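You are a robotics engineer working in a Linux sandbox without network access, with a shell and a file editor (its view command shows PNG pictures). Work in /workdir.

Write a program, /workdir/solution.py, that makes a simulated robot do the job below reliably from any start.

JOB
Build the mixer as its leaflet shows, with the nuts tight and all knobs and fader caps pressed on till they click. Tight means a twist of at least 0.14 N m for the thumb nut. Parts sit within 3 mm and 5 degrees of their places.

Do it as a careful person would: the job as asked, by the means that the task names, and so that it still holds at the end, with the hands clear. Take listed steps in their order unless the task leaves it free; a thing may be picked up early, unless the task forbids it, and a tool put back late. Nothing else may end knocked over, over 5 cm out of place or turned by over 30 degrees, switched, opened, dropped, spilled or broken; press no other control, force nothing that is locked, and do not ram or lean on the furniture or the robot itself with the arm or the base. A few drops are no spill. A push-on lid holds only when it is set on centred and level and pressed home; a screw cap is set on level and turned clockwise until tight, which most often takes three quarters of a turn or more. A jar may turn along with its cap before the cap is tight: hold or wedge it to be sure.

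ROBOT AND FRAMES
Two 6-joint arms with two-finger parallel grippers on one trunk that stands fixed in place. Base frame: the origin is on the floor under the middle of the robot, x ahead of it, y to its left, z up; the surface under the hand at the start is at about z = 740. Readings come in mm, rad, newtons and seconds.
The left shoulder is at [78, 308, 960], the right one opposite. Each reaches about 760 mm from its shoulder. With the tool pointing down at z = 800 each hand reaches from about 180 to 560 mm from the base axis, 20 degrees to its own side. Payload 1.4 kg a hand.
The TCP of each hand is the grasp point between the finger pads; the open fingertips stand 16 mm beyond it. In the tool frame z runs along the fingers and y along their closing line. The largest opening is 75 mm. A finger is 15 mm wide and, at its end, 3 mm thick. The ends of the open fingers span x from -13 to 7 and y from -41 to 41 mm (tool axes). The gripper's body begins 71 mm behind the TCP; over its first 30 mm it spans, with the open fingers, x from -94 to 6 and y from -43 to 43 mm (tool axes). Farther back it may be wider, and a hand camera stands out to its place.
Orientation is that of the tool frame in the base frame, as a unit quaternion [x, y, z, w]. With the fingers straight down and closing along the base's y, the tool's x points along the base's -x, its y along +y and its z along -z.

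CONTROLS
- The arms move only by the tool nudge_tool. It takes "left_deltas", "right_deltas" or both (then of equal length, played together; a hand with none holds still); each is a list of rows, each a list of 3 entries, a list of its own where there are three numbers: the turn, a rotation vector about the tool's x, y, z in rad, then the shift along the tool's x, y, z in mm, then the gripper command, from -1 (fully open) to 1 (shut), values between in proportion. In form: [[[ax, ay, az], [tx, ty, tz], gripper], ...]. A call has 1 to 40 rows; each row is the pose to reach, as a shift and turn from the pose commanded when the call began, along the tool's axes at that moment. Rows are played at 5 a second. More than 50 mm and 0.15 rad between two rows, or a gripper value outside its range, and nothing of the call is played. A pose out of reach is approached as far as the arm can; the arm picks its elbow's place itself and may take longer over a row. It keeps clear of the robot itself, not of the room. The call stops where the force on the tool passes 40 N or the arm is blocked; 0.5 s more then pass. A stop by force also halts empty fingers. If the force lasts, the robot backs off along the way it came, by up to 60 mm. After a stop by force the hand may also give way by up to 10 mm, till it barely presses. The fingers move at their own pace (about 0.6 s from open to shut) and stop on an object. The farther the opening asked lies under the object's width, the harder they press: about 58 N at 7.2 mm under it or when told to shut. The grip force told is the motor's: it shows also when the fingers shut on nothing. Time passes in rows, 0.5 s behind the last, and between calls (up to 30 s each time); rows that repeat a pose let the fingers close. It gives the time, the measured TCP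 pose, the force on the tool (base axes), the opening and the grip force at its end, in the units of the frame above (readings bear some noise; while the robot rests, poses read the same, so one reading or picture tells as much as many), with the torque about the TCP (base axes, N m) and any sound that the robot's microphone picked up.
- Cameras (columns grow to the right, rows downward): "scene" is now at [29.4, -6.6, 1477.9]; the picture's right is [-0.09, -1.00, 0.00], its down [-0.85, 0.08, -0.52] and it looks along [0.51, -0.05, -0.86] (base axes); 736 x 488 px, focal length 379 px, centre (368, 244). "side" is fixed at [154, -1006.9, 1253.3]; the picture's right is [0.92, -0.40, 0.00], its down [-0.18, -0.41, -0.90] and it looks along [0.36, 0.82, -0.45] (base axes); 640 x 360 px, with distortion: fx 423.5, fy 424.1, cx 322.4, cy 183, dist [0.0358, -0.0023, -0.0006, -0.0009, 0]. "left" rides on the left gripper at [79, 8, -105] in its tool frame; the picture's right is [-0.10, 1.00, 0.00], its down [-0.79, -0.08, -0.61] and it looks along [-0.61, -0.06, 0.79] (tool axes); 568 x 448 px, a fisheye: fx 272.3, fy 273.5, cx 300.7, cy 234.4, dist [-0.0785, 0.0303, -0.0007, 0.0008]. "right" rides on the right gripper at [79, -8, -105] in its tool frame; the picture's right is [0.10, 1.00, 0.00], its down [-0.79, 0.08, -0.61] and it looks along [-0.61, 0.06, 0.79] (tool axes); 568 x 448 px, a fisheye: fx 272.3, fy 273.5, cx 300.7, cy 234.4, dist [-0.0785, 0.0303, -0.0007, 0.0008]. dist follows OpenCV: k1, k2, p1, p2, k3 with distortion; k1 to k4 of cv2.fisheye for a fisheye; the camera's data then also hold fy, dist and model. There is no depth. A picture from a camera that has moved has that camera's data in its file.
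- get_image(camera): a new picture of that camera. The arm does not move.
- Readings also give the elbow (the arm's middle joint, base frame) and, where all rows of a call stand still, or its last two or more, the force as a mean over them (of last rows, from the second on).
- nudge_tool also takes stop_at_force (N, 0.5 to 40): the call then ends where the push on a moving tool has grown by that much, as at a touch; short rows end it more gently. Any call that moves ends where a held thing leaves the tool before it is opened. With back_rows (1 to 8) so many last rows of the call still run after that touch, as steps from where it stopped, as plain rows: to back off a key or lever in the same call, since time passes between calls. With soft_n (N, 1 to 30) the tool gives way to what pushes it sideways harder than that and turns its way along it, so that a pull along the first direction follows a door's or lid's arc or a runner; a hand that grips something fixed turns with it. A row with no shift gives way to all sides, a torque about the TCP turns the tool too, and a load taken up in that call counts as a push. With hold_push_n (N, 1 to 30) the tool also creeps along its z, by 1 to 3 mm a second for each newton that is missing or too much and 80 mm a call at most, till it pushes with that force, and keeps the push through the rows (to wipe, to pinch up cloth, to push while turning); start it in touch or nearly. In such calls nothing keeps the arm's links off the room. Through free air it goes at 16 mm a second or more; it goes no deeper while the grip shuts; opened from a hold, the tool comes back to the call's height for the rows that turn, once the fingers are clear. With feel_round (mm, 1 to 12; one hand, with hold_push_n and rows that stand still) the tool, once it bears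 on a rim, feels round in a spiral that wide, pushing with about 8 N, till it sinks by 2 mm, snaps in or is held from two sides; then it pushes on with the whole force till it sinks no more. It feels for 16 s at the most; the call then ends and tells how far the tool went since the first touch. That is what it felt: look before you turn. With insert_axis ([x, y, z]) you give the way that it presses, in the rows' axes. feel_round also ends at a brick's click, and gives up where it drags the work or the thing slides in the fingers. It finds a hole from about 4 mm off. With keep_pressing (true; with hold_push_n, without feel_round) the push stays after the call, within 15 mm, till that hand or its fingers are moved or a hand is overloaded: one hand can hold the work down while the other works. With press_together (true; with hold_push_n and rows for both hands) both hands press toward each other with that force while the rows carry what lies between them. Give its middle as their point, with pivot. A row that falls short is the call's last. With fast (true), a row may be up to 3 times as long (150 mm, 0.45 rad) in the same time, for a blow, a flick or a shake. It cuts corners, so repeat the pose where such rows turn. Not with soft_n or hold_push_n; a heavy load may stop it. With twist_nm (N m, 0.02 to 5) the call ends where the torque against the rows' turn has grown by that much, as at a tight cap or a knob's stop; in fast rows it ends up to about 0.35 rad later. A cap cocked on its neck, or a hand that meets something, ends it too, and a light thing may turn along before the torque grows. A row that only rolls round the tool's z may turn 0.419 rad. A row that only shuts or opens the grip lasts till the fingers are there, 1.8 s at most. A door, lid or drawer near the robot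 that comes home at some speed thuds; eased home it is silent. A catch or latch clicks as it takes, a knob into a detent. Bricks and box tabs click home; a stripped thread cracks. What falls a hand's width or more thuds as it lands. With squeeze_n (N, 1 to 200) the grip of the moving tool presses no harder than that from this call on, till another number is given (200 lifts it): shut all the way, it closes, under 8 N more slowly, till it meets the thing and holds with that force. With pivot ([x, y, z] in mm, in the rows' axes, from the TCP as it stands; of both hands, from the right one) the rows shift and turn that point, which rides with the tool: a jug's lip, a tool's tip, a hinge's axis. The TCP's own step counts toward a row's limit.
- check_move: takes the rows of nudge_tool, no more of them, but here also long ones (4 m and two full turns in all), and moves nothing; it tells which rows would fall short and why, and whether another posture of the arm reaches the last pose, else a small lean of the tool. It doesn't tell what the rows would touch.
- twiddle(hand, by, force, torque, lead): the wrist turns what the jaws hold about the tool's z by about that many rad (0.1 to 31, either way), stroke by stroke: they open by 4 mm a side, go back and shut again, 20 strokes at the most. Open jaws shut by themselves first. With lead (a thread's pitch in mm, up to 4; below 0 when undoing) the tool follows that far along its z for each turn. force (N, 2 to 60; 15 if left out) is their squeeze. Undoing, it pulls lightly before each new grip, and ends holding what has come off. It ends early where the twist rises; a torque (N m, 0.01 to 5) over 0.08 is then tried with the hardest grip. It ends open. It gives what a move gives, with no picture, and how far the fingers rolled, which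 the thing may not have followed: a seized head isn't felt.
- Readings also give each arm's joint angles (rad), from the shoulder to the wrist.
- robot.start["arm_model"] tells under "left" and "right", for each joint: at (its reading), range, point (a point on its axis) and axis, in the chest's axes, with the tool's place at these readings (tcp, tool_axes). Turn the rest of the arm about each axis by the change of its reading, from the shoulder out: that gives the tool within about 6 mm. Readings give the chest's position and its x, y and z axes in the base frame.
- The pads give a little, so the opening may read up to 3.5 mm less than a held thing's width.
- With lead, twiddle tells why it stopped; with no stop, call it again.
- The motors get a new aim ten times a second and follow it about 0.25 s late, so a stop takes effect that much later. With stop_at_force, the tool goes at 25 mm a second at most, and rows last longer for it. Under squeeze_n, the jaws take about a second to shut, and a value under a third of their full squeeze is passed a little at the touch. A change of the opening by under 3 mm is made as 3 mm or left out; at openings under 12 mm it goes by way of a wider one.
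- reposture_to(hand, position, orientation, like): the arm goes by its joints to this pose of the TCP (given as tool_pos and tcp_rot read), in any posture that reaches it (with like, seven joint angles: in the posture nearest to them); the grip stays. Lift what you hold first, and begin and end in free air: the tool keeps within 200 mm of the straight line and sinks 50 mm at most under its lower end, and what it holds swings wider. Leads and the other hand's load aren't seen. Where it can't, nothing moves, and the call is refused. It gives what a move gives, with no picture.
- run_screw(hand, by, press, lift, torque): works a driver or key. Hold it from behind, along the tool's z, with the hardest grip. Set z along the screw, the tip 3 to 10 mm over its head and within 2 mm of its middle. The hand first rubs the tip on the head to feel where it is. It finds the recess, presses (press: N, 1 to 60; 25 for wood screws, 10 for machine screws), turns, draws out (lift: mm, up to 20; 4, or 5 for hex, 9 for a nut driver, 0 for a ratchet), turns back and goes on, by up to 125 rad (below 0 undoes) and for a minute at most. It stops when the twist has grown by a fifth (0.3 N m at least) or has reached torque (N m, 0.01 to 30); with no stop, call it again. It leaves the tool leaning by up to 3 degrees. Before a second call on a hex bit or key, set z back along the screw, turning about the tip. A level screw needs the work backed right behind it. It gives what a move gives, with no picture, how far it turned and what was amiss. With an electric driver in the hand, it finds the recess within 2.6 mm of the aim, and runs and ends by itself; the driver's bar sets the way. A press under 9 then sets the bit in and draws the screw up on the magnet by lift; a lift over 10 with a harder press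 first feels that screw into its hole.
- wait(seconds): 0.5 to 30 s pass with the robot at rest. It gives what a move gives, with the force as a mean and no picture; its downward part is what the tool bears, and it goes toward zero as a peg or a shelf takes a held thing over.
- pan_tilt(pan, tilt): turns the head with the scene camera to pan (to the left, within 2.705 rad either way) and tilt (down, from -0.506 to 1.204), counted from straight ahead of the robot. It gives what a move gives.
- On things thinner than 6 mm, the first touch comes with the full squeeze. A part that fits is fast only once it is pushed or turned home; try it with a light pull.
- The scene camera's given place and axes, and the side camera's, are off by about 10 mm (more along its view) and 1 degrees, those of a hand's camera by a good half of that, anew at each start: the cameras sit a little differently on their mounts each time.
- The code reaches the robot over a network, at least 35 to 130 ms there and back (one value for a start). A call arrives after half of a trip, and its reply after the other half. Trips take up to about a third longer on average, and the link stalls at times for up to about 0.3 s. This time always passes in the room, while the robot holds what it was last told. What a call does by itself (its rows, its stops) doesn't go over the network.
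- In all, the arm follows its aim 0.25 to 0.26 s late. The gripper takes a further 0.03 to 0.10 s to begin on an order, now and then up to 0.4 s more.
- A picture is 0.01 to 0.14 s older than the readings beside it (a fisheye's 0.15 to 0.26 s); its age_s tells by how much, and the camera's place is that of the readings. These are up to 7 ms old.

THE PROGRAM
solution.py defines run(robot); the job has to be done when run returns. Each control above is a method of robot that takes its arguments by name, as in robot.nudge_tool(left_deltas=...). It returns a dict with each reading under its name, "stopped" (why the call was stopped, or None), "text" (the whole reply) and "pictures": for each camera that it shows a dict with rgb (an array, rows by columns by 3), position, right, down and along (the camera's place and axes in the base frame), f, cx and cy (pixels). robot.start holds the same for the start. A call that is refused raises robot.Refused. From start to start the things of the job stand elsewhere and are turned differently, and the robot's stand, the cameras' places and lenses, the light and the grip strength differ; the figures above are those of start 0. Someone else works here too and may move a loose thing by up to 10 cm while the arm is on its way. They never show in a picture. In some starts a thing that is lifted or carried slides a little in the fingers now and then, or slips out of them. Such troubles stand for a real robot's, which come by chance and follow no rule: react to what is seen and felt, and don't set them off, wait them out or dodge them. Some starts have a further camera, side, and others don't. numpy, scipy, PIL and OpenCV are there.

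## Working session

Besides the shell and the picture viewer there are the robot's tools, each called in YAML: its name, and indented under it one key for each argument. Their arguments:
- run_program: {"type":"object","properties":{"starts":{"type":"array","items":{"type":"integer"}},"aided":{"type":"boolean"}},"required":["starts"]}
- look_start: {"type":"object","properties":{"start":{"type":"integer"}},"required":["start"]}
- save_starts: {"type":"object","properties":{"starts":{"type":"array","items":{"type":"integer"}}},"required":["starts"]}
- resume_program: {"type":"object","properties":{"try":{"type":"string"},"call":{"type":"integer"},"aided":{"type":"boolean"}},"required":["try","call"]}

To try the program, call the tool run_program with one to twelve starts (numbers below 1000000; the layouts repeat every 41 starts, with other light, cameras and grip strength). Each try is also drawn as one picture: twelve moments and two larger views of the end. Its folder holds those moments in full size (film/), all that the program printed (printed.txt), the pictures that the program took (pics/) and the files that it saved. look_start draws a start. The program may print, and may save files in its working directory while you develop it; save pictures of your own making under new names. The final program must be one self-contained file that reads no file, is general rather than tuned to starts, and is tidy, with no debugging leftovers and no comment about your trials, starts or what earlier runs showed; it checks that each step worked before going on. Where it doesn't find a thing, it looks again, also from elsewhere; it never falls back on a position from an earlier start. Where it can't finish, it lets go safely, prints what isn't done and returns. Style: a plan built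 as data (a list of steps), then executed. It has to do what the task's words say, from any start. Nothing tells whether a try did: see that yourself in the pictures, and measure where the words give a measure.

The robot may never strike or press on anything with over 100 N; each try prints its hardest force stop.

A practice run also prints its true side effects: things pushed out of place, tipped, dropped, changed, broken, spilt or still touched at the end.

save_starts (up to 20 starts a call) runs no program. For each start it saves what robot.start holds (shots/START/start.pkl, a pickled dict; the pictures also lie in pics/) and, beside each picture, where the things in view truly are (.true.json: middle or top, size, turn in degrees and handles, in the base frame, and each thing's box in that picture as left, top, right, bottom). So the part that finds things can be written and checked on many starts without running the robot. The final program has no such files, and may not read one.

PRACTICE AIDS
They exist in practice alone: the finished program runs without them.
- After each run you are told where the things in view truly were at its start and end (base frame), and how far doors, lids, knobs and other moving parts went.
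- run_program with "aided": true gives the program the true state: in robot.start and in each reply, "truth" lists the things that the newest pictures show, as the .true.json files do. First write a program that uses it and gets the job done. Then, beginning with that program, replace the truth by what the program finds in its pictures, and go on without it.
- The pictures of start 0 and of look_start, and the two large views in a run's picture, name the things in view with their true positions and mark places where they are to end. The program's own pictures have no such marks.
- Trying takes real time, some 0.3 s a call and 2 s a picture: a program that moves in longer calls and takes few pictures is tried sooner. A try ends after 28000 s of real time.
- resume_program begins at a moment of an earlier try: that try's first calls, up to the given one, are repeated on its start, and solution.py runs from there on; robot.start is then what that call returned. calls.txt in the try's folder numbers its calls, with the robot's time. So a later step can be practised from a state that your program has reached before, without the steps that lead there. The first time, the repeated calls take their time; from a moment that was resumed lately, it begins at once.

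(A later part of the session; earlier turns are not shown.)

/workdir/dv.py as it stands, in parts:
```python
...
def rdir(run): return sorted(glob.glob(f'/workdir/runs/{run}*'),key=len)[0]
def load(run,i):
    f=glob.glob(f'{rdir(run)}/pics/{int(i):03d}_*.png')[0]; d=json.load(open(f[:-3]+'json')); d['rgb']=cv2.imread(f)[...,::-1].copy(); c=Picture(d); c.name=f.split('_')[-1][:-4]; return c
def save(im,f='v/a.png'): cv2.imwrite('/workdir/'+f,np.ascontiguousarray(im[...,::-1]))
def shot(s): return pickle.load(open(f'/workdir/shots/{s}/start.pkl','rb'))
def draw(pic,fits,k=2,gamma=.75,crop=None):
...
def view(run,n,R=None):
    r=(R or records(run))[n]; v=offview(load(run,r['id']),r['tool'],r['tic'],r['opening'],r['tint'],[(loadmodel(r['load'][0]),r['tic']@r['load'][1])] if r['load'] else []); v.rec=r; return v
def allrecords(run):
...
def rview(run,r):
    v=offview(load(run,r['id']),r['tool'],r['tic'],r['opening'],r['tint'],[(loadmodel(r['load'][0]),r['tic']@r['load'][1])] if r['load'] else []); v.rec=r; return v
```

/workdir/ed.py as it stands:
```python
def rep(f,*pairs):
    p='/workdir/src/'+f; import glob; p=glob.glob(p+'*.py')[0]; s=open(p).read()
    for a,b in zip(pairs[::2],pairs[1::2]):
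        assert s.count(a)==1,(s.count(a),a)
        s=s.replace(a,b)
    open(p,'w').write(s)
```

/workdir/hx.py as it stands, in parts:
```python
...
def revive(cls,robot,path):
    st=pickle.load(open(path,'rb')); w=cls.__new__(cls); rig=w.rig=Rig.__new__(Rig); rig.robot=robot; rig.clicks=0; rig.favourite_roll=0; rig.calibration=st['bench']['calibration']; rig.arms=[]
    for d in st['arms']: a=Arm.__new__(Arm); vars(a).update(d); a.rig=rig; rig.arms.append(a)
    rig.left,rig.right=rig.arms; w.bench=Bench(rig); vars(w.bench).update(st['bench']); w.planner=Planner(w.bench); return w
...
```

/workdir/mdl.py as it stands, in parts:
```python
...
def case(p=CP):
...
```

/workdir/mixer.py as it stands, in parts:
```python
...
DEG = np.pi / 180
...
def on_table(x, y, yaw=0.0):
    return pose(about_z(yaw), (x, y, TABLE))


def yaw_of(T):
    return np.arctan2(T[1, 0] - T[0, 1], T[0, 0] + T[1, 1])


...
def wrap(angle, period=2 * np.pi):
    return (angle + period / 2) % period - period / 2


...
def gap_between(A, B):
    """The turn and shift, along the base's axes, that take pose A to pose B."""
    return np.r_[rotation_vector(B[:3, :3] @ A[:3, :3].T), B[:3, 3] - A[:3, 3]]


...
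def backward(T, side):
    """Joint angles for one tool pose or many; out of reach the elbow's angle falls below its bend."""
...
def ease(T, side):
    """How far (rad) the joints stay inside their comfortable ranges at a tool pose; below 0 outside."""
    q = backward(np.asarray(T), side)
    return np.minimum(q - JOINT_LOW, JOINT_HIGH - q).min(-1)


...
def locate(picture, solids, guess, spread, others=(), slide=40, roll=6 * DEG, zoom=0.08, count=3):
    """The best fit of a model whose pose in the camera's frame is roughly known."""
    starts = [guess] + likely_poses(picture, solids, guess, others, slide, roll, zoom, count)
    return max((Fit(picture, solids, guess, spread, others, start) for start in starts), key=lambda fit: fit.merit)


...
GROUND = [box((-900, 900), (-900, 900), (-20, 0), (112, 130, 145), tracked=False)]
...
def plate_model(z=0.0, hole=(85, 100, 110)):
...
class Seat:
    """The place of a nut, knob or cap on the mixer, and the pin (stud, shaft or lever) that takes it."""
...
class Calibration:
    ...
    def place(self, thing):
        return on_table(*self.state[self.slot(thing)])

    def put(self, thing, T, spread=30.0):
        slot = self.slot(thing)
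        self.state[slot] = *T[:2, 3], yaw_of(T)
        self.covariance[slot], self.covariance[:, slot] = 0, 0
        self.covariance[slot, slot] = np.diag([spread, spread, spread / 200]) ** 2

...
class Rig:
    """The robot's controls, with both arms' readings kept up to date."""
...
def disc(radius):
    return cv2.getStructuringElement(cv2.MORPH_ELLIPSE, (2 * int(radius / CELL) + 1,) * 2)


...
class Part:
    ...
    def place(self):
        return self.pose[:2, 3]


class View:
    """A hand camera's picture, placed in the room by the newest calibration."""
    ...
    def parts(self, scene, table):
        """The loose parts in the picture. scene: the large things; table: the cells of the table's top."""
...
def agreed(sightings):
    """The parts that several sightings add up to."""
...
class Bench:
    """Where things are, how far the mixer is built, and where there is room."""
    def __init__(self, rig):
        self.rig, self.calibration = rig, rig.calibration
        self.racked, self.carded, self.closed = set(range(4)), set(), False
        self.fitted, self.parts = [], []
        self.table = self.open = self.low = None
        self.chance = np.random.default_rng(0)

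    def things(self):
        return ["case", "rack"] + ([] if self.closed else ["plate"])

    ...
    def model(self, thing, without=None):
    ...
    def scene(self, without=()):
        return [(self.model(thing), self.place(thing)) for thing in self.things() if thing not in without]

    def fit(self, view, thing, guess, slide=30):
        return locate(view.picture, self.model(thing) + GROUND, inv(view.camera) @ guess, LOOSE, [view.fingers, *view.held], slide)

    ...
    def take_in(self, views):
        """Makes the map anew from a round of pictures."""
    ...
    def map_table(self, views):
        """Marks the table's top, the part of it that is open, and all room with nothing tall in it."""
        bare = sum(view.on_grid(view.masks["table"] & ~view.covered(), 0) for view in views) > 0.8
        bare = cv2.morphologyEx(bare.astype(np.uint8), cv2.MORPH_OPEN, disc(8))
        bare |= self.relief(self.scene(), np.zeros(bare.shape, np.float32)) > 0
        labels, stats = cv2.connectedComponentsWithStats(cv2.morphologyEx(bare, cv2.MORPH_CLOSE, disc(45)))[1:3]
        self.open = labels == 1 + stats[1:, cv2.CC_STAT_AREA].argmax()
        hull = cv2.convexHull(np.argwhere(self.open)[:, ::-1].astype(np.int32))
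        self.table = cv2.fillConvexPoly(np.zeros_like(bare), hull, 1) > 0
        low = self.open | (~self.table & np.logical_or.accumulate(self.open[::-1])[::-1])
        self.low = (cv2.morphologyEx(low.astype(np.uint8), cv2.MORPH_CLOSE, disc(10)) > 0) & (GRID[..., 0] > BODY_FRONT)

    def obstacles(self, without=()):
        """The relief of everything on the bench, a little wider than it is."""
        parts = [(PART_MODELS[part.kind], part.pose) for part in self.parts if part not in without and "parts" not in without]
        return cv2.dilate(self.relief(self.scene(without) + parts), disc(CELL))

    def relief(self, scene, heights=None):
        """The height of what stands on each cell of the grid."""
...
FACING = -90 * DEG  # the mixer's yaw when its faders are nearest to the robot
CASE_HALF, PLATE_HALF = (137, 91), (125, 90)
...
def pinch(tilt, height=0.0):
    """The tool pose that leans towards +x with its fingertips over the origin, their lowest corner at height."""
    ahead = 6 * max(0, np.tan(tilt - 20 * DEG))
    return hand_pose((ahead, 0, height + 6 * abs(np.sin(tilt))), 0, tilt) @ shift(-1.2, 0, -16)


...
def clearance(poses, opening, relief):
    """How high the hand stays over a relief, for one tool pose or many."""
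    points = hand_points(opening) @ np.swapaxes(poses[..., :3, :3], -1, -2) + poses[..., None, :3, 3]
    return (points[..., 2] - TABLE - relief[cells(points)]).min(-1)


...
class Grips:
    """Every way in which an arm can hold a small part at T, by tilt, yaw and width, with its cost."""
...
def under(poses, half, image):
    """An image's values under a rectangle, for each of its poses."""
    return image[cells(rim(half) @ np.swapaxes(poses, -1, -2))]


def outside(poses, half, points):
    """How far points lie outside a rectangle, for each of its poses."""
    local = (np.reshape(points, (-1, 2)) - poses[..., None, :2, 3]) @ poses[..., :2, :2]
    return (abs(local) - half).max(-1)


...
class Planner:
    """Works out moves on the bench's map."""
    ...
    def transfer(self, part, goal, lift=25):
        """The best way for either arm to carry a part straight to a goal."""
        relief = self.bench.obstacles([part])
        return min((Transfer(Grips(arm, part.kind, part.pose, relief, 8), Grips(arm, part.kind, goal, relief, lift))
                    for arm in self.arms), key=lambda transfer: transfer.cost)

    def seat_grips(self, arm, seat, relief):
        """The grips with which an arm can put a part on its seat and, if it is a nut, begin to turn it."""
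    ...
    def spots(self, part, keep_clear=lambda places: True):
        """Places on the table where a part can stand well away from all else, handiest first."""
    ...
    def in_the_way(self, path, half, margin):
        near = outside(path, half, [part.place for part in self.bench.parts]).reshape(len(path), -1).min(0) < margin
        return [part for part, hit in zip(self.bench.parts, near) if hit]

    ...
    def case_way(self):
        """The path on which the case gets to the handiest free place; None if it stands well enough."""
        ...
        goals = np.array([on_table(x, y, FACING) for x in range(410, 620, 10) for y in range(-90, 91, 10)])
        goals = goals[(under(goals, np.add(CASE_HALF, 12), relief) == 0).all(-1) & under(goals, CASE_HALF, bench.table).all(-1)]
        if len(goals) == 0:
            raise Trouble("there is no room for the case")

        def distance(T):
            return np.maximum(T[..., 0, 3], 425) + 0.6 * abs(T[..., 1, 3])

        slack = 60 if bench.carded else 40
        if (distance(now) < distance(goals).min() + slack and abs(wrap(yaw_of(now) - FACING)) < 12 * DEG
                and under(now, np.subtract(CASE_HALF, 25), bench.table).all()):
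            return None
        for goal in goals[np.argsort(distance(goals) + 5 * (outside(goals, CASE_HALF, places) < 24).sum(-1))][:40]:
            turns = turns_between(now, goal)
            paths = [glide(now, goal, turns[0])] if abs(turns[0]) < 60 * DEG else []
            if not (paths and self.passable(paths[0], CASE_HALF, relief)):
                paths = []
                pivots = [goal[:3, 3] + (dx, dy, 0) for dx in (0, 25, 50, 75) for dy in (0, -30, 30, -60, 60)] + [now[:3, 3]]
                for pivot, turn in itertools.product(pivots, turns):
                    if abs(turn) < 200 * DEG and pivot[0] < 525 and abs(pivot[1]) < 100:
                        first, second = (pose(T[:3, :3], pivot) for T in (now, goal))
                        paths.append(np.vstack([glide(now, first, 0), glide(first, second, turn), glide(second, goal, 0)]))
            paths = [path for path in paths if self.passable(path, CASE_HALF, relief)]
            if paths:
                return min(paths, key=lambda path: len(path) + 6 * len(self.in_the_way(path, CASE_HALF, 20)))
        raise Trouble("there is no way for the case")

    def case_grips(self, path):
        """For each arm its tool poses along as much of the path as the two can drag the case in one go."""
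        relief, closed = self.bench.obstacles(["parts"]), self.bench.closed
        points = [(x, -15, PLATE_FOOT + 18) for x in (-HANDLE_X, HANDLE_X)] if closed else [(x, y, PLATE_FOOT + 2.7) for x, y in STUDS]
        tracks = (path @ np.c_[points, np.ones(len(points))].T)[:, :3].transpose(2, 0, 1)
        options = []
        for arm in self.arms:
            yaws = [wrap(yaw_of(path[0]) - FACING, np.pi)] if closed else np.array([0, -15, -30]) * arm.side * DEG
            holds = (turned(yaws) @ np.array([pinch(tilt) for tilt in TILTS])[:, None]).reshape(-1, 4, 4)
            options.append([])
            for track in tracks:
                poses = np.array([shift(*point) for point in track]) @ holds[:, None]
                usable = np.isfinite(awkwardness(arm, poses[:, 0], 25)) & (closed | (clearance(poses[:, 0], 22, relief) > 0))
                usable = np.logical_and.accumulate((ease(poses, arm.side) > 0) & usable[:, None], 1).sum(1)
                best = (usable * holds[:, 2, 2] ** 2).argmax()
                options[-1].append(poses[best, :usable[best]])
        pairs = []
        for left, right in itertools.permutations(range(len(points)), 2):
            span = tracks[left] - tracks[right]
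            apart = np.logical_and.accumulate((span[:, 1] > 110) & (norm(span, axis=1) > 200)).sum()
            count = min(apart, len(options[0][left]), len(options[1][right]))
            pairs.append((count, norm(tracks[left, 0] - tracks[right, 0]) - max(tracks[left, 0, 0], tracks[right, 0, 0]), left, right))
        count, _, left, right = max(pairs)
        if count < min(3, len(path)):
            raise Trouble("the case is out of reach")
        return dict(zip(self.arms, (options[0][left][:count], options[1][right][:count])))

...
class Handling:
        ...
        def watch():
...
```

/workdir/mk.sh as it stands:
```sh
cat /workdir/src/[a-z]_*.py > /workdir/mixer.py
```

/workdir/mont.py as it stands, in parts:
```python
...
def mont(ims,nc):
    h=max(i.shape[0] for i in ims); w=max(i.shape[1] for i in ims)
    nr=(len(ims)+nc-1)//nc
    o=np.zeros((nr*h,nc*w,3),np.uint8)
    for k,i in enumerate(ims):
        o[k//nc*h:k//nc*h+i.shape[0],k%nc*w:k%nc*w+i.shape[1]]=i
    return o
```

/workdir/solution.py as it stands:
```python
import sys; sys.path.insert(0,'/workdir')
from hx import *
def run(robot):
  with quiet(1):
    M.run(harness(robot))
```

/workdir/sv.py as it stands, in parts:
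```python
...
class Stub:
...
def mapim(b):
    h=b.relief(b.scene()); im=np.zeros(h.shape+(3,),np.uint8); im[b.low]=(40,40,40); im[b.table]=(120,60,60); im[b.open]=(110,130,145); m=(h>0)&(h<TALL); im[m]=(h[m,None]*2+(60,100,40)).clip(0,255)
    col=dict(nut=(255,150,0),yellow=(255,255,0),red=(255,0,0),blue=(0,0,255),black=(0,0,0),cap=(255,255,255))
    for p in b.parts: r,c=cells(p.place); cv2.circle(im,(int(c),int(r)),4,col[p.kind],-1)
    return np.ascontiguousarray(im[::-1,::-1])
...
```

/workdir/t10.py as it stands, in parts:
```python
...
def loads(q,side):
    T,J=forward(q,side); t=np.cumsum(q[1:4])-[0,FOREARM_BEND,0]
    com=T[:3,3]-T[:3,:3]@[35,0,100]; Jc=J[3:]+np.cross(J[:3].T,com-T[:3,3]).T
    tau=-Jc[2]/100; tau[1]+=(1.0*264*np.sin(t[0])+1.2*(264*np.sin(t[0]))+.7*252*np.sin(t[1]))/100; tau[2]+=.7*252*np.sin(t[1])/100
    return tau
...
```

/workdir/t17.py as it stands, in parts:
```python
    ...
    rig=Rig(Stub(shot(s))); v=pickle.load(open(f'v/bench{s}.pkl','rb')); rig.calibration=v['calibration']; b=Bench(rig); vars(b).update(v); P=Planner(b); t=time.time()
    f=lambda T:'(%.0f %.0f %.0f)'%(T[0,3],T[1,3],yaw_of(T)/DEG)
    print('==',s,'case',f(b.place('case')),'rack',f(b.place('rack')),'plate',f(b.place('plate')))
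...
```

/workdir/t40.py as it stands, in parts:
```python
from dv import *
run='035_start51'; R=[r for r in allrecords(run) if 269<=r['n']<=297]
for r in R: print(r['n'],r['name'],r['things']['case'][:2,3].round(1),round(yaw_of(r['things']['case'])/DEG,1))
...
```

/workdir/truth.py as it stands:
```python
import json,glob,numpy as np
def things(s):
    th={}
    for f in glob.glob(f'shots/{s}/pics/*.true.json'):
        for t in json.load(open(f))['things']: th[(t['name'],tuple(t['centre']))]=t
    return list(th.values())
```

View /workdir/v/a.png

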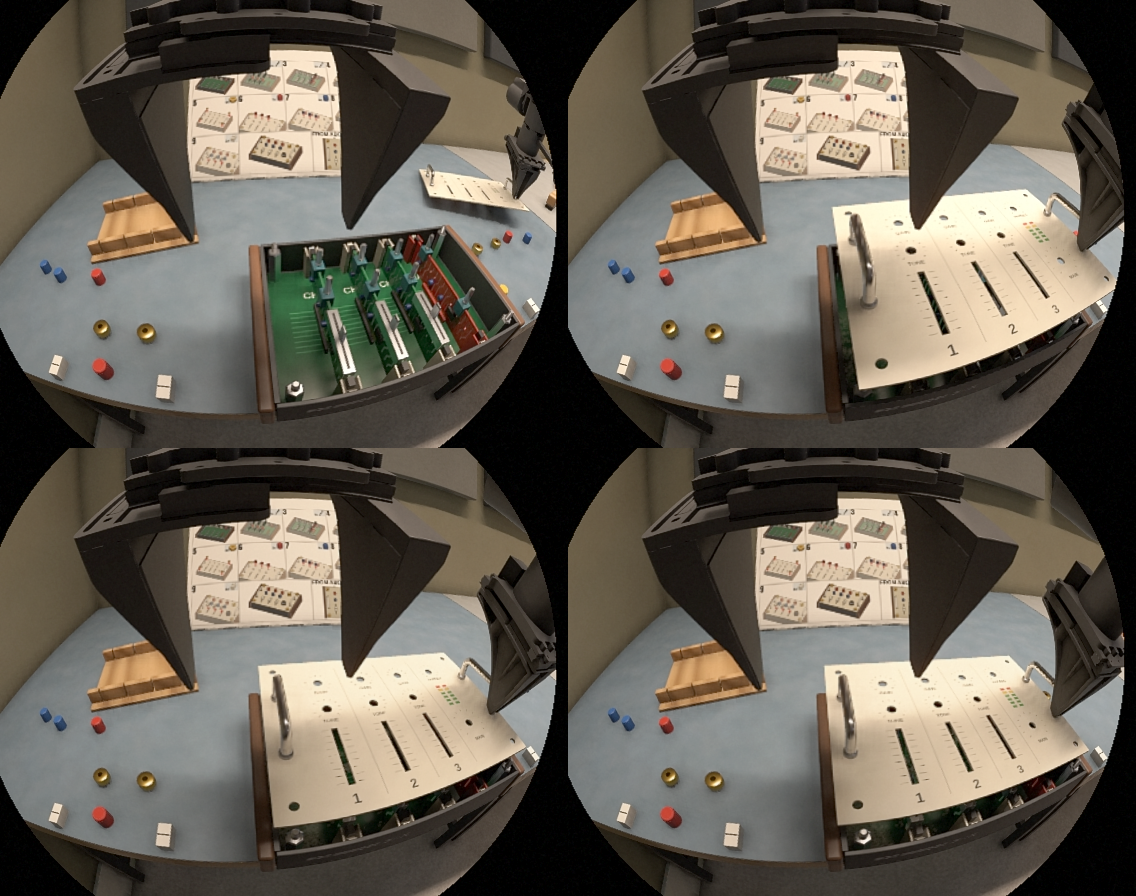

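```bash
cd /workdir; python3 - <<'E'
from ed import rep
rep('h','''            below = locate(view.picture, bench.model("case") + GROUND, inv(view.camera) @ case, (0.002, 0.002, 0.1, 30, 30, 0.5),
                           [view.fingers, (plate_model(), fit.pose)], 30, zoom=0)
            if below.quality > 0.6 and norm(gap_between(case, view.camera @ below.pose)[3:]) > 3:
                case[:] = view.camera @ below.pose
                self.rig.calibration.put("case", case, 3)
''','','''        watch()
        for _ in range(5):
            for _ in range(5):''','''        watch()
        for _ in range(3):
            for _ in range(5):''')
E
sh mk.sh
cat > ob.py <<'E'
# offline bench from the survey that ended at call n of a run
from dv import *
from sv import Stub,mapim
def bench_at(run,n,racked=range(4),carded=(),closed=False):
    A=allrecords(run); R=[r for r in A if n-23<=r['n']<=n]; after=[r for r in A if r['n']>n]
    rig=Rig(Stub(shot(0))); b=Bench(rig); b.racked=set(racked); b.carded=set(carded); b.closed=closed
    for k,T in (after[0] if after else R[-1])['things'].items(): rig.calibration.put(k,T)
    views=[rview(run,r) for r in R]; b.map_table(views); b.parts=agreed([p for v in views for p in v.parts(b.scene(),b.table)])
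    return b,views
E
cat > t41.py <<'E'
from ob import *
b,views=bench_at('035_start41',126); print(b.place('case')[:2,3],len(views))
m=mapim(b); save(np.vstack([cv2.resize(m,None,fx=1.83,fy=1.83)[:,:1130],np.hstack([draw(views[k].picture,[],1) for k in(9,10)])[:,:1130]]))
E
python3 t41.py; grep -v '^    see' runs/035_start41/out.txt | grep 'hover\|SURVEY\|drag' | cut -c1-150 | head
```

```text
[434.17 -38.52] 14
SURVEY #24 case(620.0,-73.2,740.0;86.0) rack(632.8,194.4,740.0;-90.4) plate(680.0,-482.1,740.0;-59.8) cap(440,-17) red(440,169) red(489,-200) yellow(4
[73-78] hover L(op22.2) case (114.1,82.5,69.6;-116.0) 14 1.50 -> (622.2,-73.6,740.4;85.8)
[79-84] hover R(op21.4) case (-113.3,-69.2,69.6;-71.0) 14 1.50 -> (621.9,-71.9,740.5;86.1)
[72-102] drag_case RAISED Trouble('the case stuck on its way')
SURVEY #126 case(434.2,-38.5,740.0;5.0) rack(632.5,195.5,740.0;-90.2) plate(681.0,-480.8,740.0;-59.8) red(434,258) yellow(481,-236) red(439,170) nut(4
SURVEY #148 case(433.9,-38.9,740.0;5.0) rack(632.6,195.3,740.0;-90.3) plate(680.8,-481.2,740.0;-59.8) red(385,-244) yellow(480,-236) red(433,261) nut(
SURVEY #170 case(433.9,-38.6,740.0;5.0) rack(632.8,195.6,740.0;-90.3) plate(681.4,-480.5,740.0;-59.8) red(434,261) red(385,-244) red(439,169) yellow(4
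SURVEY #192 case(433.8,-38.6,740.0;5.0) rack(632.8,195.5,740.0;-90.3) plate(681.4,-480.5,740.0;-59.8) red(439,171) red(384,-244) nut(433,-273) yellow(
```

View /workdir/v/a.png

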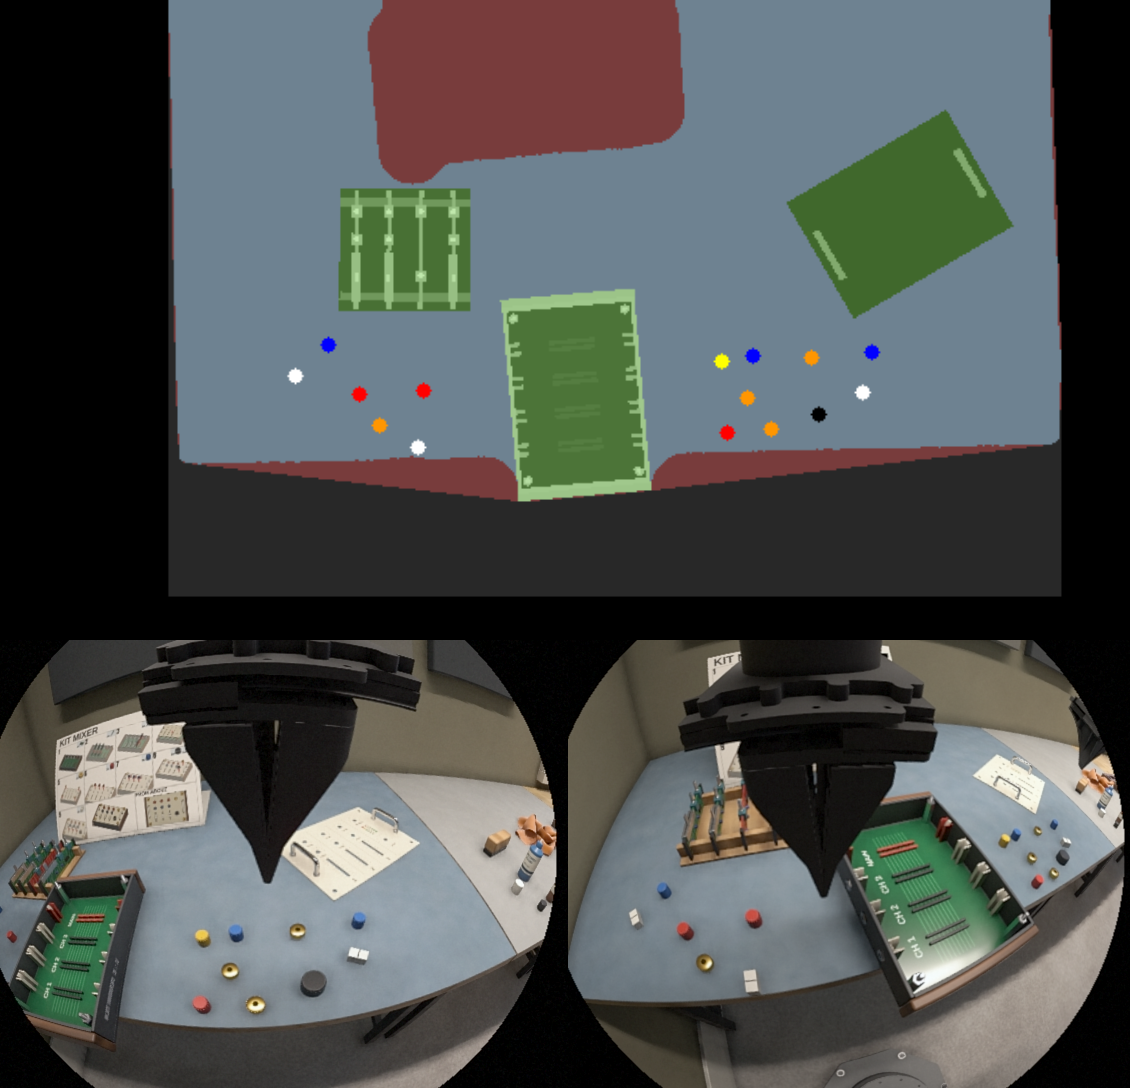

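```bash
cd /workdir; python3 - <<'E'
from ed import rep
rep('f','''        bare |= self.relief(self.scene(), np.zeros(bare.shape, np.float32)) > 0
        labels, stats = cv2.connectedComponentsWithStats(cv2.morphologyEx(bare, cv2.MORPH_CLOSE, disc(45)))[1:3]
        self.open = labels == 1 + stats[1:, cv2.CC_STAT_AREA].argmax()
        hull = cv2.convexHull(np.argwhere(self.open)[:, ::-1].astype(np.int32))
        self.table = cv2.fillConvexPoly(np.zeros_like(bare), hull, 1) > 0
        low = self.open | (~self.table & np.logical_or.accumulate(self.open[::-1])[::-1])
''','''        known = bare | (self.relief(self.scene(), np.zeros(bare.shape, np.float32)) > 0)
        labels, stats = cv2.connectedComponentsWithStats(cv2.morphologyEx(known, cv2.MORPH_CLOSE, disc(45)))[1:3]
        low = labels == 1 + stats[1:, cv2.CC_STAT_AREA].argmax()
        hull = cv2.convexHull(np.argwhere(low & bare)[:, ::-1].astype(np.int32))
        self.table = cv2.fillConvexPoly(np.zeros_like(bare), hull, 1) > 0
        low |= ~np.logical_or.accumulate(low) & low.any(0)
''','''        self.table = self.open = self.low = None''','''        self.table = self.low = None''',
'''"""Marks the table's top, the part of it that is open, and all room with nothing tall in it."""''','''"""Marks the table's top, and all room on it and before it that has nothing tall in it."""''')
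rep('g','''                return min(paths, key=lambda path: len(path) + 6 * len(self.in_the_way(path, CASE_HALF, 20)))
''','''                return min(paths, key=lambda path: len(path) + 6 * len(self.in_the_way(path, CASE_HALF, 20)) + 2 * overhangs(path).sum())
''','''        slack = 60 if bench.carded else 40
        if (distance(now) < distance(goals).min() + slack and abs(wrap(yaw_of(now) - FACING)) < 12 * DEG
                and under(now, np.subtract(CASE_HALF, 25), bench.table).all()):
''','''        def overhangs(T):
            return ~under(T, np.subtract(CASE_HALF, 25), bench.table).all(-1)

        slack = 60 if bench.carded else 40
        if distance(now) < distance(goals).min() + slack and abs(wrap(yaw_of(now) - FACING)) < 12 * DEG and not overhangs(now):
''','''        relief, closed = self.bench.obstacles(["parts"]), self.bench.closed
''','''        relief, beyond, closed = self.bench.obstacles(["parts"]), self.bench.obstacles(["parts", "case"]), self.bench.closed
''','''                usable = np.logical_and.accumulate((ease(poses, arm.side) > 0) & usable[:, None], 1).sum(1)
''','''                usable = usable[:, None] & (ease(poses, arm.side) > 0) & (clearance(poses, 22, beyond) > 0)
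                usable = np.logical_and.accumulate(usable, 1).sum(1)
''')
E
grep -n '\.open\b' src/*.py; sed -i 's/; im\[b.open\]=(110,130,145)/; im[b.table\&b.low]=(110,130,145)/' sv.py; sh mk.sh
cat > t42.py <<'E'
from ob import *
import time
f=lambda T:'(%.0f %.0f %.0f)'%(T[0,3],T[1,3],yaw_of(T)/DEG)
ims=[]
for run,n in(('035_start41',126),('035_start41',24),('035_start51',24),('035_start65',23),('035_start42',24),('035_start3',24)):
    b,views=bench_at(run,n); P=Planner(b); rig=b.rig; ims.append(mapim(b)); print('==',run,f(b.place('case')),len(b.parts))
    def clear(path,half):
        for p in P.in_the_way(path,half,20):
            for spot in P.spots(p,lambda pl:outside(path,half,pl).min(0)>36)[:120:3]:
                tr=P.transfer(p,spot,8)
                if np.isfinite(tr.cost): print('   clear',p.kind,f(p.pose),'->',f(spot),tr.arm.name,round(tr.cost)); p.pose=spot; break
            else: print('   NO SPOT',p.kind,f(p.pose))
    for k in range(8):
        t=time.time(); path=P.case_way()
        if path is None: break
        t=time.time()-t; clear(path,CASE_HALF); g=P.case_grips(path); n=len(g[rig.left])
        print('  drag %.1fs'%t,n,'of',len(path),f(path[n-1]),'goal',f(path[-1]),[ (x[0][:2,3].round(0),round(np.arccos(-x[0][2,2])/DEG)) for x in g.values()]); rig.calibration.put('case',path[n-1])
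save(mont(ims,3))
E
python3 t42.py
```

```text
== 035_start41 (434 -39 5) 15
   clear yellow (480 -237 0) -> (385 -425 -90) right 0
  drag 0.0s 39 of 39 (450 -50 -90) goal (450 -50 -90) [(array([312.,  30.]), 28), (array([ 546., -105.]), 28)]
== 035_start41 (620 -73 86) 32
   clear nut (431 -163 0) -> (340 -245 -90) right 0
   clear yellow (452 -248 -0) -> (340 -305 -90) right 0
   clear red (458 -212 0) -> (385 -275 -90) right 0
   clear cap (415 -41 97) -> (340 265 -90) left 14
   clear cap (424 -20 95) -> (340 325 -90) left 6
   clear nut (376 -108 0) -> (340 -425 -90) right 0
   NO SPOT cap (541 110 177)
   clear red (410 132 0) -> (340 385 -90) left 0
   clear nut (424 -129 -0) -> (415 -320 -90) right 0
   NO SPOT cap (566 96 94)
   clear nut (368 -71 0) -> (340 -485 -90) right 0
   NO SPOT cap (643 80 77)
   clear black (505 -205 0) -> (340 -545 -90) right 12
  drag 0.1s 36 of 68 (460 -60 6) goal (410 0 -90) [(array([547.,  44.]), 24), (array([ 681., -193.]), 44)]
   NO SPOT cap (541 110 177)
   NO SPOT cap (566 96 94)
  drag 0.1s 35 of 35 (410 0 -90) goal (410 0 -90) [(array([339.,   5.]), 16), (array([ 574., -124.]), 20)]
== 035_start51 (617 1 75) 37
   clear black (452 -151 0) -> (340 -185 -90) right 1
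   clear nut (455 177 0) -> (355 220 -90) left 0
   clear nut (396 160 -0) -> (430 265 -90) left 0
   clear cap (403 -51 107) -> (340 -245 -90) right 10
   clear cap (412 72 68) -> (355 175 -90) left 10
   clear cap (413 20 62) -> (340 -305 -90) right 11
   clear cap (402 -2 61) -> (340 -365 -90) right 5
   clear cap (392 -72 108) -> (400 -305 -90) right 0
   clear cap (421 97 68) -> (355 385 -90) left 0
   clear black (444 -183 0) -> (340 -425 -90) right 0
   clear nut (416 133 0) -> (430 325 -90) left 0
   clear nut (476 150 -0) -> (355 445 -90) left 0
  drag 0.1s 34 of 63 (495 0 -8) goal (420 0 -90) [(array([564., 130.]), 48), (array([ 654., -126.]), 40)]
  drag 0.1s 32 of 32 (420 0 -90) goal (420 0 -90) [(array([391.,  90.]), 20), (array([589., -90.]), 28)]
== 035_start65 (525 -103 91) 50
   clear yellow (412 -5 -0) -> (280 -35 -90) left 22
   clear nut (403 -79 0) -> (265 -170 -90) left 28
   clear red (387 126 -0) -> (295 205 -90) left 0
   clear red (338 15 0) -> (310 295 -90) left 0
   clear blue (369 -191 0) -> (280 -275 -90) right 0
   clear red (331 -36 -0) -> (265 25 -90) left 0
   NO SPOT cap (317 -67 136)
   clear nut (331 104 0) -> (310 385 -90) left 1
   clear yellow (396 -53 0) -> (370 295 -90) left 5
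   clear blue (343 82 -0) -> (310 445 -90) left 0
   clear blue (402 -220 0) -> (310 -470 -90) right 8
   clear nut (385 -126 -0) -> (310 -530 -90) right 1
   clear black (508 102 -0) -> (355 415 -90) left 4
   clear blue (332 46 0) -> (280 340 -90) left 0
   clear cap (337 -125 139) -> (280 -425 -90) right 8
   clear nut (421 -115 0) -> (385 -395 -90) right 37
   clear red (366 -37 0) -> (265 -80 -90) left 0
   clear blue (371 26 -0) -> (280 250 -90) left 0
  drag 0.1s 31 of 59 (505 -60 -170) goal (430 -30 -90) [(array([593.,  10.]), 36), (array([ 443., -218.]), 40)]
  drag 0.1s 35 of 35 (430 -30 -90) goal (430 -30 -90) [(array([594.,  36.]), 36), (array([ 406., -155.]), 16)]
== 035_start42 (574 105 -80) 22
   clear red (372 -22 0) -> (280 10 -90) right 0
   clear black (385 102 0) -> (295 205 -90) left 0
   clear nut (381 197 -0) -> (295 355 -90) left 0
   clear cap (324 128 4) -> (280 130 -90) left 4
   clear blue (579 -103 -0) -> (310 -260 -90) right 21
  drag 0.0s 17 of 17 (420 10 -90) goal (420 10 -90) [(array([481., 200.]), 0), (array([515., -18.]), 20)]
== 035_start3 (620 124 -95) 35
   clear black (435 -75 -0) -> (355 -140 -90) right 3
   clear cap (448 228 -38) -> (370 250 -90) left 6
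   clear red (380 -54 0) -> (355 -200 -90) right 1
   clear red (505 165 0) -> (370 310 -90) left 40
   clear nut (472 -6 0) -> (355 -260 -90) right 8
   NO SPOT cap (485 112 -44)
   clear blue (475 67 0) -> (385 370 -90) left 2
   clear nut (399 -4 -0) -> (355 -320 -90) right 2
   clear nut (394 18 0) -> (415 -260 -90) right 0
   clear cap (442 247 -40) -> (430 280 -90) left 3
   clear blue (477 89 -0) -> (430 340 -90) left 2
   NO SPOT cap (487 134 136)
   clear red (505 188 -0) -> (430 400 -90) left 12
   clear red (387 -81 -0) -> (355 -380 -90) right 0
   clear black (439 -103 0) -> (415 -320 -90) right 0
   clear nut (451 19 0) -> (400 -200 -90) right 7
   clear cap (574 -61 87) -> (415 -380 -90) right 26
   clear cap (415 -52 98) -> (370 -440 -90) right 1
  drag 0.0s 19 of 19 (430 40 -90) goal (430 40 -90) [(array([552., 242.]), 12), (array([529.,  21.]), 28)]
```

View /workdir/v/a.png

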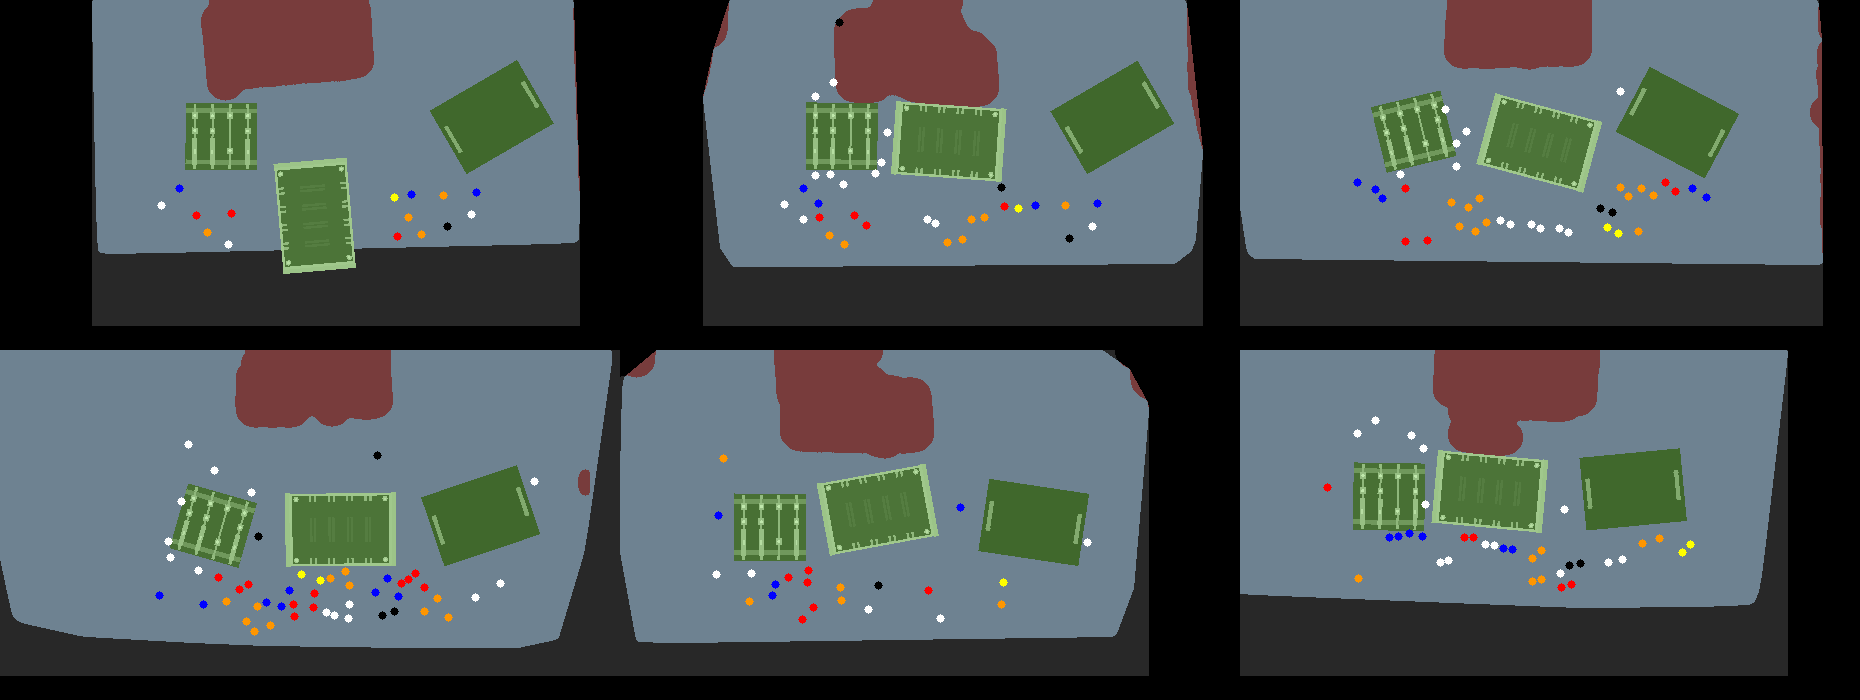

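```bash
cd /workdir; cat >> ob.py <<'E'
def first_bench(run):
    R=[r for r in allrecords(run) if r['n']<=24][:14]; rig=Rig(Stub(shot(0))); b=Bench(rig); views=[]
    for r in R:
        a=getattr(rig,r['name']); a.tool_in_camera=r['tic']; a.reading,a.opening=r['tool'],r['opening']; a.table_tint=r['tint']; a.picture=lambda r=r:load(run,r['id']); views.append(View(a))
    b.take_in(views); return b,views
def state(run,n):
    import hx
    class Rb: pass
    return hx.revive(Assembly,Rb(),f'{rdir(run)}/st_{n}.pkl')
E
cat > t43.py <<'E'
from ob import *
w=state('035_start65',686); b=w.bench
print(b.place('case')[:2,3],[(p.kind,p.place.round(0),round(p.weight,1)) for p in b.parts])
seat=Seat('blue',23,14)
for p in b.parts:
    if p.kind=='blue':
        for a in w.rig.arms:
            g=Grips(a,'blue',p.pose,b.obstacles([p]),8); print(a.name,p.place,np.isfinite(g.costs).sum(1).ravel())
for a in w.rig.arms: print(np.isfinite(w.planner.seat_grips(a,seat,b.obstacles()).costs).sum(1).ravel())
E
python3 t43.py; grep -v '^    see' runs/035_start65/out.txt | grep 'SURVEY\|pick' | cut -c1-420 | tail -22
```

```text
[424.63 -37.13] [('cap', array([402., 245.]), np.float64(4.7)), ('cap', array([ 288., -124.]), np.float64(3.9)), ('black', array([ 277., -238.]), np.float64(3.0)), ('blue', array([317.,  23.]), np.float64(2.4)), ('cap', array([ 359., -504.]), np.float64(1.3)), ('yellow', array([306., 178.]), 1.0)]
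left [316.94  22.64] [0 0 0 0 0 0 0 0 0 0 0 0 0 0]
right [316.94  22.64] [0 0 0 0 0 0 0 0 0 0 0 0 0 0]
[ 0  0  0  0  5  9  9 10 10  0  0  0  0  0]
[13 15 15 15 15 14 14 14 13  0  0  0  0  0]
SURVEY #23 case(524.5,-103.1,740.0;90.5) rack(534.3,215.5,740.0;-106.0) plate(559.3,-452.6,740.0;108.6) yellow(378,-44) red(370,-297) red(362,132) cap(397,251) red(312,-29) nut(370,-114) cap(287,-119) blue(355,-235) black(277,-233) blue(314,31) nut(268,73) nut(311,108) nut(309,-362) blue(313,246) cap(359,-504)
[23-29] pick yellow(378,-47) T(l,1,w17,tilt0) -> 
[35-42] pick nut(368,-115) T(r,0,w19,tilt0) -> 
[237-246] pick nut(270,72) T(r,-5,w19,tilt4) -> 
[307-313] pick nut(312,107) T(l,7,w19,tilt16) -> 
[370-376] pick nut(308,-365) T(r,1,w19,tilt4) -> 
[425-431] pick nut(305,-293) T(r,-6,w19,tilt4) -> 
[489-497] pick red(364,127) T(l,14,w17,tilt0) -> 
[521-529] pick red(368,-302) T(r,9,w17,tilt0) -> 
[574-583] pick red(314,-34) T(l,11,w17,tilt0) -> 
[589-596] pick red(357,-35) T(r,5,w17,tilt0) -> 
[621-629] pick blue(318,243) T(l,3,w17,tilt0) -> 
[652-660] pick blue(354,-240) T(r,4,w17,tilt0) -> 
SURVEY #712 case(423.4,-39.1,740.0;-90.7) rack(535.9,211.3,740.0;74.1) cap(401,246) cap(288,-122) yellow(304,176) blue(315,26) black(276,-236) cap(355,-505)
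[712-722] pick blue(315,27) T(r,17,w17,tilt0) -> 
[746-753] pick black(274,-238) T(r,0,w28,tilt0) -> 
[775-783] pick yellow(306,177) T(r,16,w17,tilt16) -> 
[818-825] pick cap(357,-505) T(r,4,w13,tilt0) -> 
[852-860] pick cap(401,247) T(l,3,w24,tilt0) -> 
[887-894] pick cap(289,-121) T(r,11,w24,tilt0) -> 
```

```bash
cd /workdir; python3 - <<'E'
from ed import rep
rep('h','''    def clear(self, path, half):
        """Moves the loose parts out of a large thing's path."""''','''    def clear(self, path, half, berth):
        """Moves the loose parts away that a large thing's path would come nearer to than berth."""''',
'''self.planner.in_the_way(path, half, 20):
                spots = self.planner.spots(part, lambda places: outside(path, half, places).min(0) > 36)''','''self.planner.in_the_way(path, half, berth):
                spots = self.planner.spots(part, lambda places: outside(path, half, places).min(0) > berth + 14)''',
'self.clear(path, CASE_HALF)','self.clear(path, CASE_HALF, CASE_BERTH)','self.clear(path[-1:] if height else path, PLATE_HALF)','self.clear(path[-1:] if height else path, PLATE_HALF, PLATE_BERTH)')
rep('g','''CASE_HALF, PLATE_HALF = (137, 91), (125, 90)
''','''CASE_HALF, PLATE_HALF = (137, 91), (125, 90)
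CASE_BERTH, PLATE_BERTH = 31.0, 20.0  # a part that stands nearer to one of them cannot be taken
''','(outside(goals, CASE_HALF, places) < 24)','(outside(goals, CASE_HALF, places) < CASE_BERTH)','self.in_the_way(path, CASE_HALF, 20)','self.in_the_way(path, CASE_HALF, CASE_BERTH)','self.in_the_way(path, PLATE_HALF, 20)','self.in_the_way(path, PLATE_HALF, PLATE_BERTH)')
E
sh mk.sh; ls runs | grep start17; ls runs/029_start17/*.pkl; cat > t44.py <<'E'
from ob import *
import os
st=shot(17); print([(round(j['range'][0],2),round(j['range'][1],2)) for j in st['arm_model']['left']['joints']] if 'joints' in st['arm_model']['left'] else st['arm_model']['left'])
print([(t['name'],t['centre'],t['yaw']) for t in things(17) if 'cap' in t['name'] or 'card' in t['name']])
E
python3 t44.py | cut -c1-900; for r in runs/02?_start17; do echo $r $(ls $r | grep st_ | tr '\n' ' '); grep -h SURVEY $r/out.txt | tail -1 | cut -c1-400; done
```

```text
016_start17
017_start17
019_start17
020_start17
021_start17
022_start17
023_start17
024_start17
025_start17
026_start17
027_start17
028_start17
029_start17
runs/029_start17/st_142.pkl
runs/029_start17/st_2.pkl
runs/029_start17/st_250.pkl
runs/029_start17/st_277.pkl
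runs/029_start17/st_312.pkl
runs/029_start17/st_352.pkl
runs/029_start17/st_390.pkl
runs/029_start17/st_427.pkl
runs/029_start17/st_472.pkl
runs/029_start17/st_503.pkl
runs/029_start17/st_535.pkl
runs/029_start17/st_569.pkl
runs/029_start17/st_602.pkl
runs/029_start17/st_72.pkl
runs/029_start17/views.pkl
{'at': [0.54646, 0.28309, 0.0, 1.54654, 1.30446, 1.57307, 0.54489], 'range': [[-2.58309, 3.01942], [-1.53589, 2.05949], [0.0, 0.0], [0.03491, 3.05433], [-1.53589, 1.53589], [0.03491, 3.10669], [-2.05949, 2.05949]], 'point': [[60.0, 300.0, -40.9], [77.1, 289.6, 0.0], [77.1, 289.6, 0.0], [140.1, 251.2, 253.5], [355.6, 120.2, 248.8], [389.8, 99.4, 175.0], [356.3, 119.9, 139.5]], 'axis': [[0.0, 0.0, -1.0], [0.5197, 0.8543, 0.0], [0.0, 0.0, 0.0], [0.5197, 0.8543, 0.0], [0.5197, 0.8543, 0.0], [0.8543, -0.5197, 0.0073], [-0.0075, 0.0018, 1.0]], 'slides': [False, False, False, False, False, False, False], 'tcp': [313.3, 119.7, 8.1], 'tool_axes': [[-1.0, 0.0016, -0.0075], [0.0016, 1.0, -0.0018], [0.0075, -0.0018, -1.0]]}
[('channel card', [546.0, 378.0, 776.0], -92.0), ('channel card', [542.0, 246.0, 776.0], -92.0), ('channel card', [544.0, 334.0, 776.0], -92.0), ('main card', [543.0, 290.0, 776.0], -92.0)]
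runs/020_start17 st_cards.pkl st_plate.pkl
runs/021_start17 st_nut.pkl st_plate.pkl
runs/022_start17
runs/023_start17 st_knob.pkl st_tight.pkl
runs/024_start17 st_tight.pkl
runs/025_start17 st_knob.pkl
runs/026_start17
runs/027_start17
runs/028_start17
runs/029_start17 st_142.pkl st_2.pkl st_250.pkl st_277.pkl st_312.pkl st_352.pkl st_390.pkl st_427.pkl st_472.pkl st_503.pkl st_535.pkl st_569.pkl st_602.pkl st_72.pkl
SURVEY #694 case(447.4,8.5,740.0;-84.6) rack(525.5,313.9,740.0;88.5) cap(745,-112)
```

```bash
cd /workdir; python3 - <<'E'
from mixer import *
for tilt in (44,48,52,56,60):
    print(tilt,end=': ')
    for lim in (.75,.6,.45,.35,.26):
        rs=np.arange(600,800.); T=np.array([on_table(60+r,300,0)@pinch(tilt*DEG,3.5) for r in rs]); q=backward(T,1); ok=q[:,2]>lim
        print(lim,rs[ok].max(),q[ok][-1][1:4].round(2),end=' | ')
    print()
E
grep -h '"call": "get_image"' runs/029_start17/log.jsonl | tail -14 | python3 -c "
import sys,json
for l in sys.stdin:
    for t in json.loads(l)['r'].get('truth',[]):
        if 'cap' in t['name'] and t['centre'][2]<760: print(t['name'],t['centre'],t['yaw'])
" | sort -u; ls runs/029_start17; head -3 runs/029_start17/calls.txt; grep STEP runs/029_start17/out.txt | tail -3; cat runs/029_start17/solution.py 2>/dev/null | head
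```

```text
44: 0.75 662.0 [1.31 0.76 0.31] | 0.6 670.0 [1.38 0.62 0.38] | 0.45 676.0 [1.46 0.46 0.46] | 0.35 678.0 [1.5  0.37 0.5 ] | 0.26 679.0 [1.55 0.28 0.55] | 
48: 0.75 676.0 [1.33 0.76 0.21] | 0.6 684.0 [1.4  0.62 0.29] | 0.45 690.0 [1.47 0.46 0.36] | 0.35 692.0 [1.52 0.38 0.41] | 0.26 693.0 [1.55 0.3  0.45] | 
52: 0.75 689.0 [1.35 0.76 0.12] | 0.6 697.0 [1.42 0.62 0.19] | 0.45 703.0 [1.5  0.47 0.27] | 0.35 705.0 [1.54 0.38 0.31] | 0.26 706.0 [1.57 0.31 0.35] | 
56: 0.75 701.0 [1.38 0.76 0.03] | 0.6 709.0 [1.45 0.62 0.1 ] | 0.45 715.0 [1.52 0.46 0.18] | 0.35 717.0 [1.56 0.38 0.22] | 0.26 718.0 [1.6  0.29 0.27] | 
60: 0.75 711.0 [ 1.4   0.76 -0.07] | 0.6 720.0 [1.48 0.61 0.01] | 0.45 725.0 [1.54 0.48 0.08] | 0.35 727.0 [1.58 0.4  0.11] | 0.26 728.0 [1.61 0.34 0.14] | 
calls.txt
film
film.png
log.jsonl
out.txt
pics
printed.txt
solution.py
st_142.pkl
st_2.pkl
st_250.pkl
st_277.pkl
st_312.pkl
st_352.pkl
st_390.pkl
st_427.pkl
st_472.pkl
st_503.pkl
st_535.pkl
st_569.pkl
st_602.pkl
st_72.pkl
views.pkl
1 3.0 s nudge_tool
2 3.0 s get_image
3 3.1 s get_image
STEP fader cap 1 #535 t0
STEP fader cap 2 #569 t0
STEP fader cap 3 #602 t0
import sys; sys.path.insert(0,'/workdir')
from hx import *
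def run(robot):
  with quiet(1):
    robot=harness(robot)
    w=revive(Assembly,robot,'/workdir/runs/024_start17/st_tight.pkl'); b=w.bench; L,R=w.rig.arms; a=R
    for x in w.rig.arms: x.read(robot.start)
    b.low=cv2.morphologyEx(b.low.astype(np.uint8),cv2.MORPH_CLOSE,disc(10))>0
    b.fitted=[Seat('nut',111,-76)]; a.aim=a.reading; a.load=None; a.grip(32); a.rise()
    for step in make_plan()[6:]:
```

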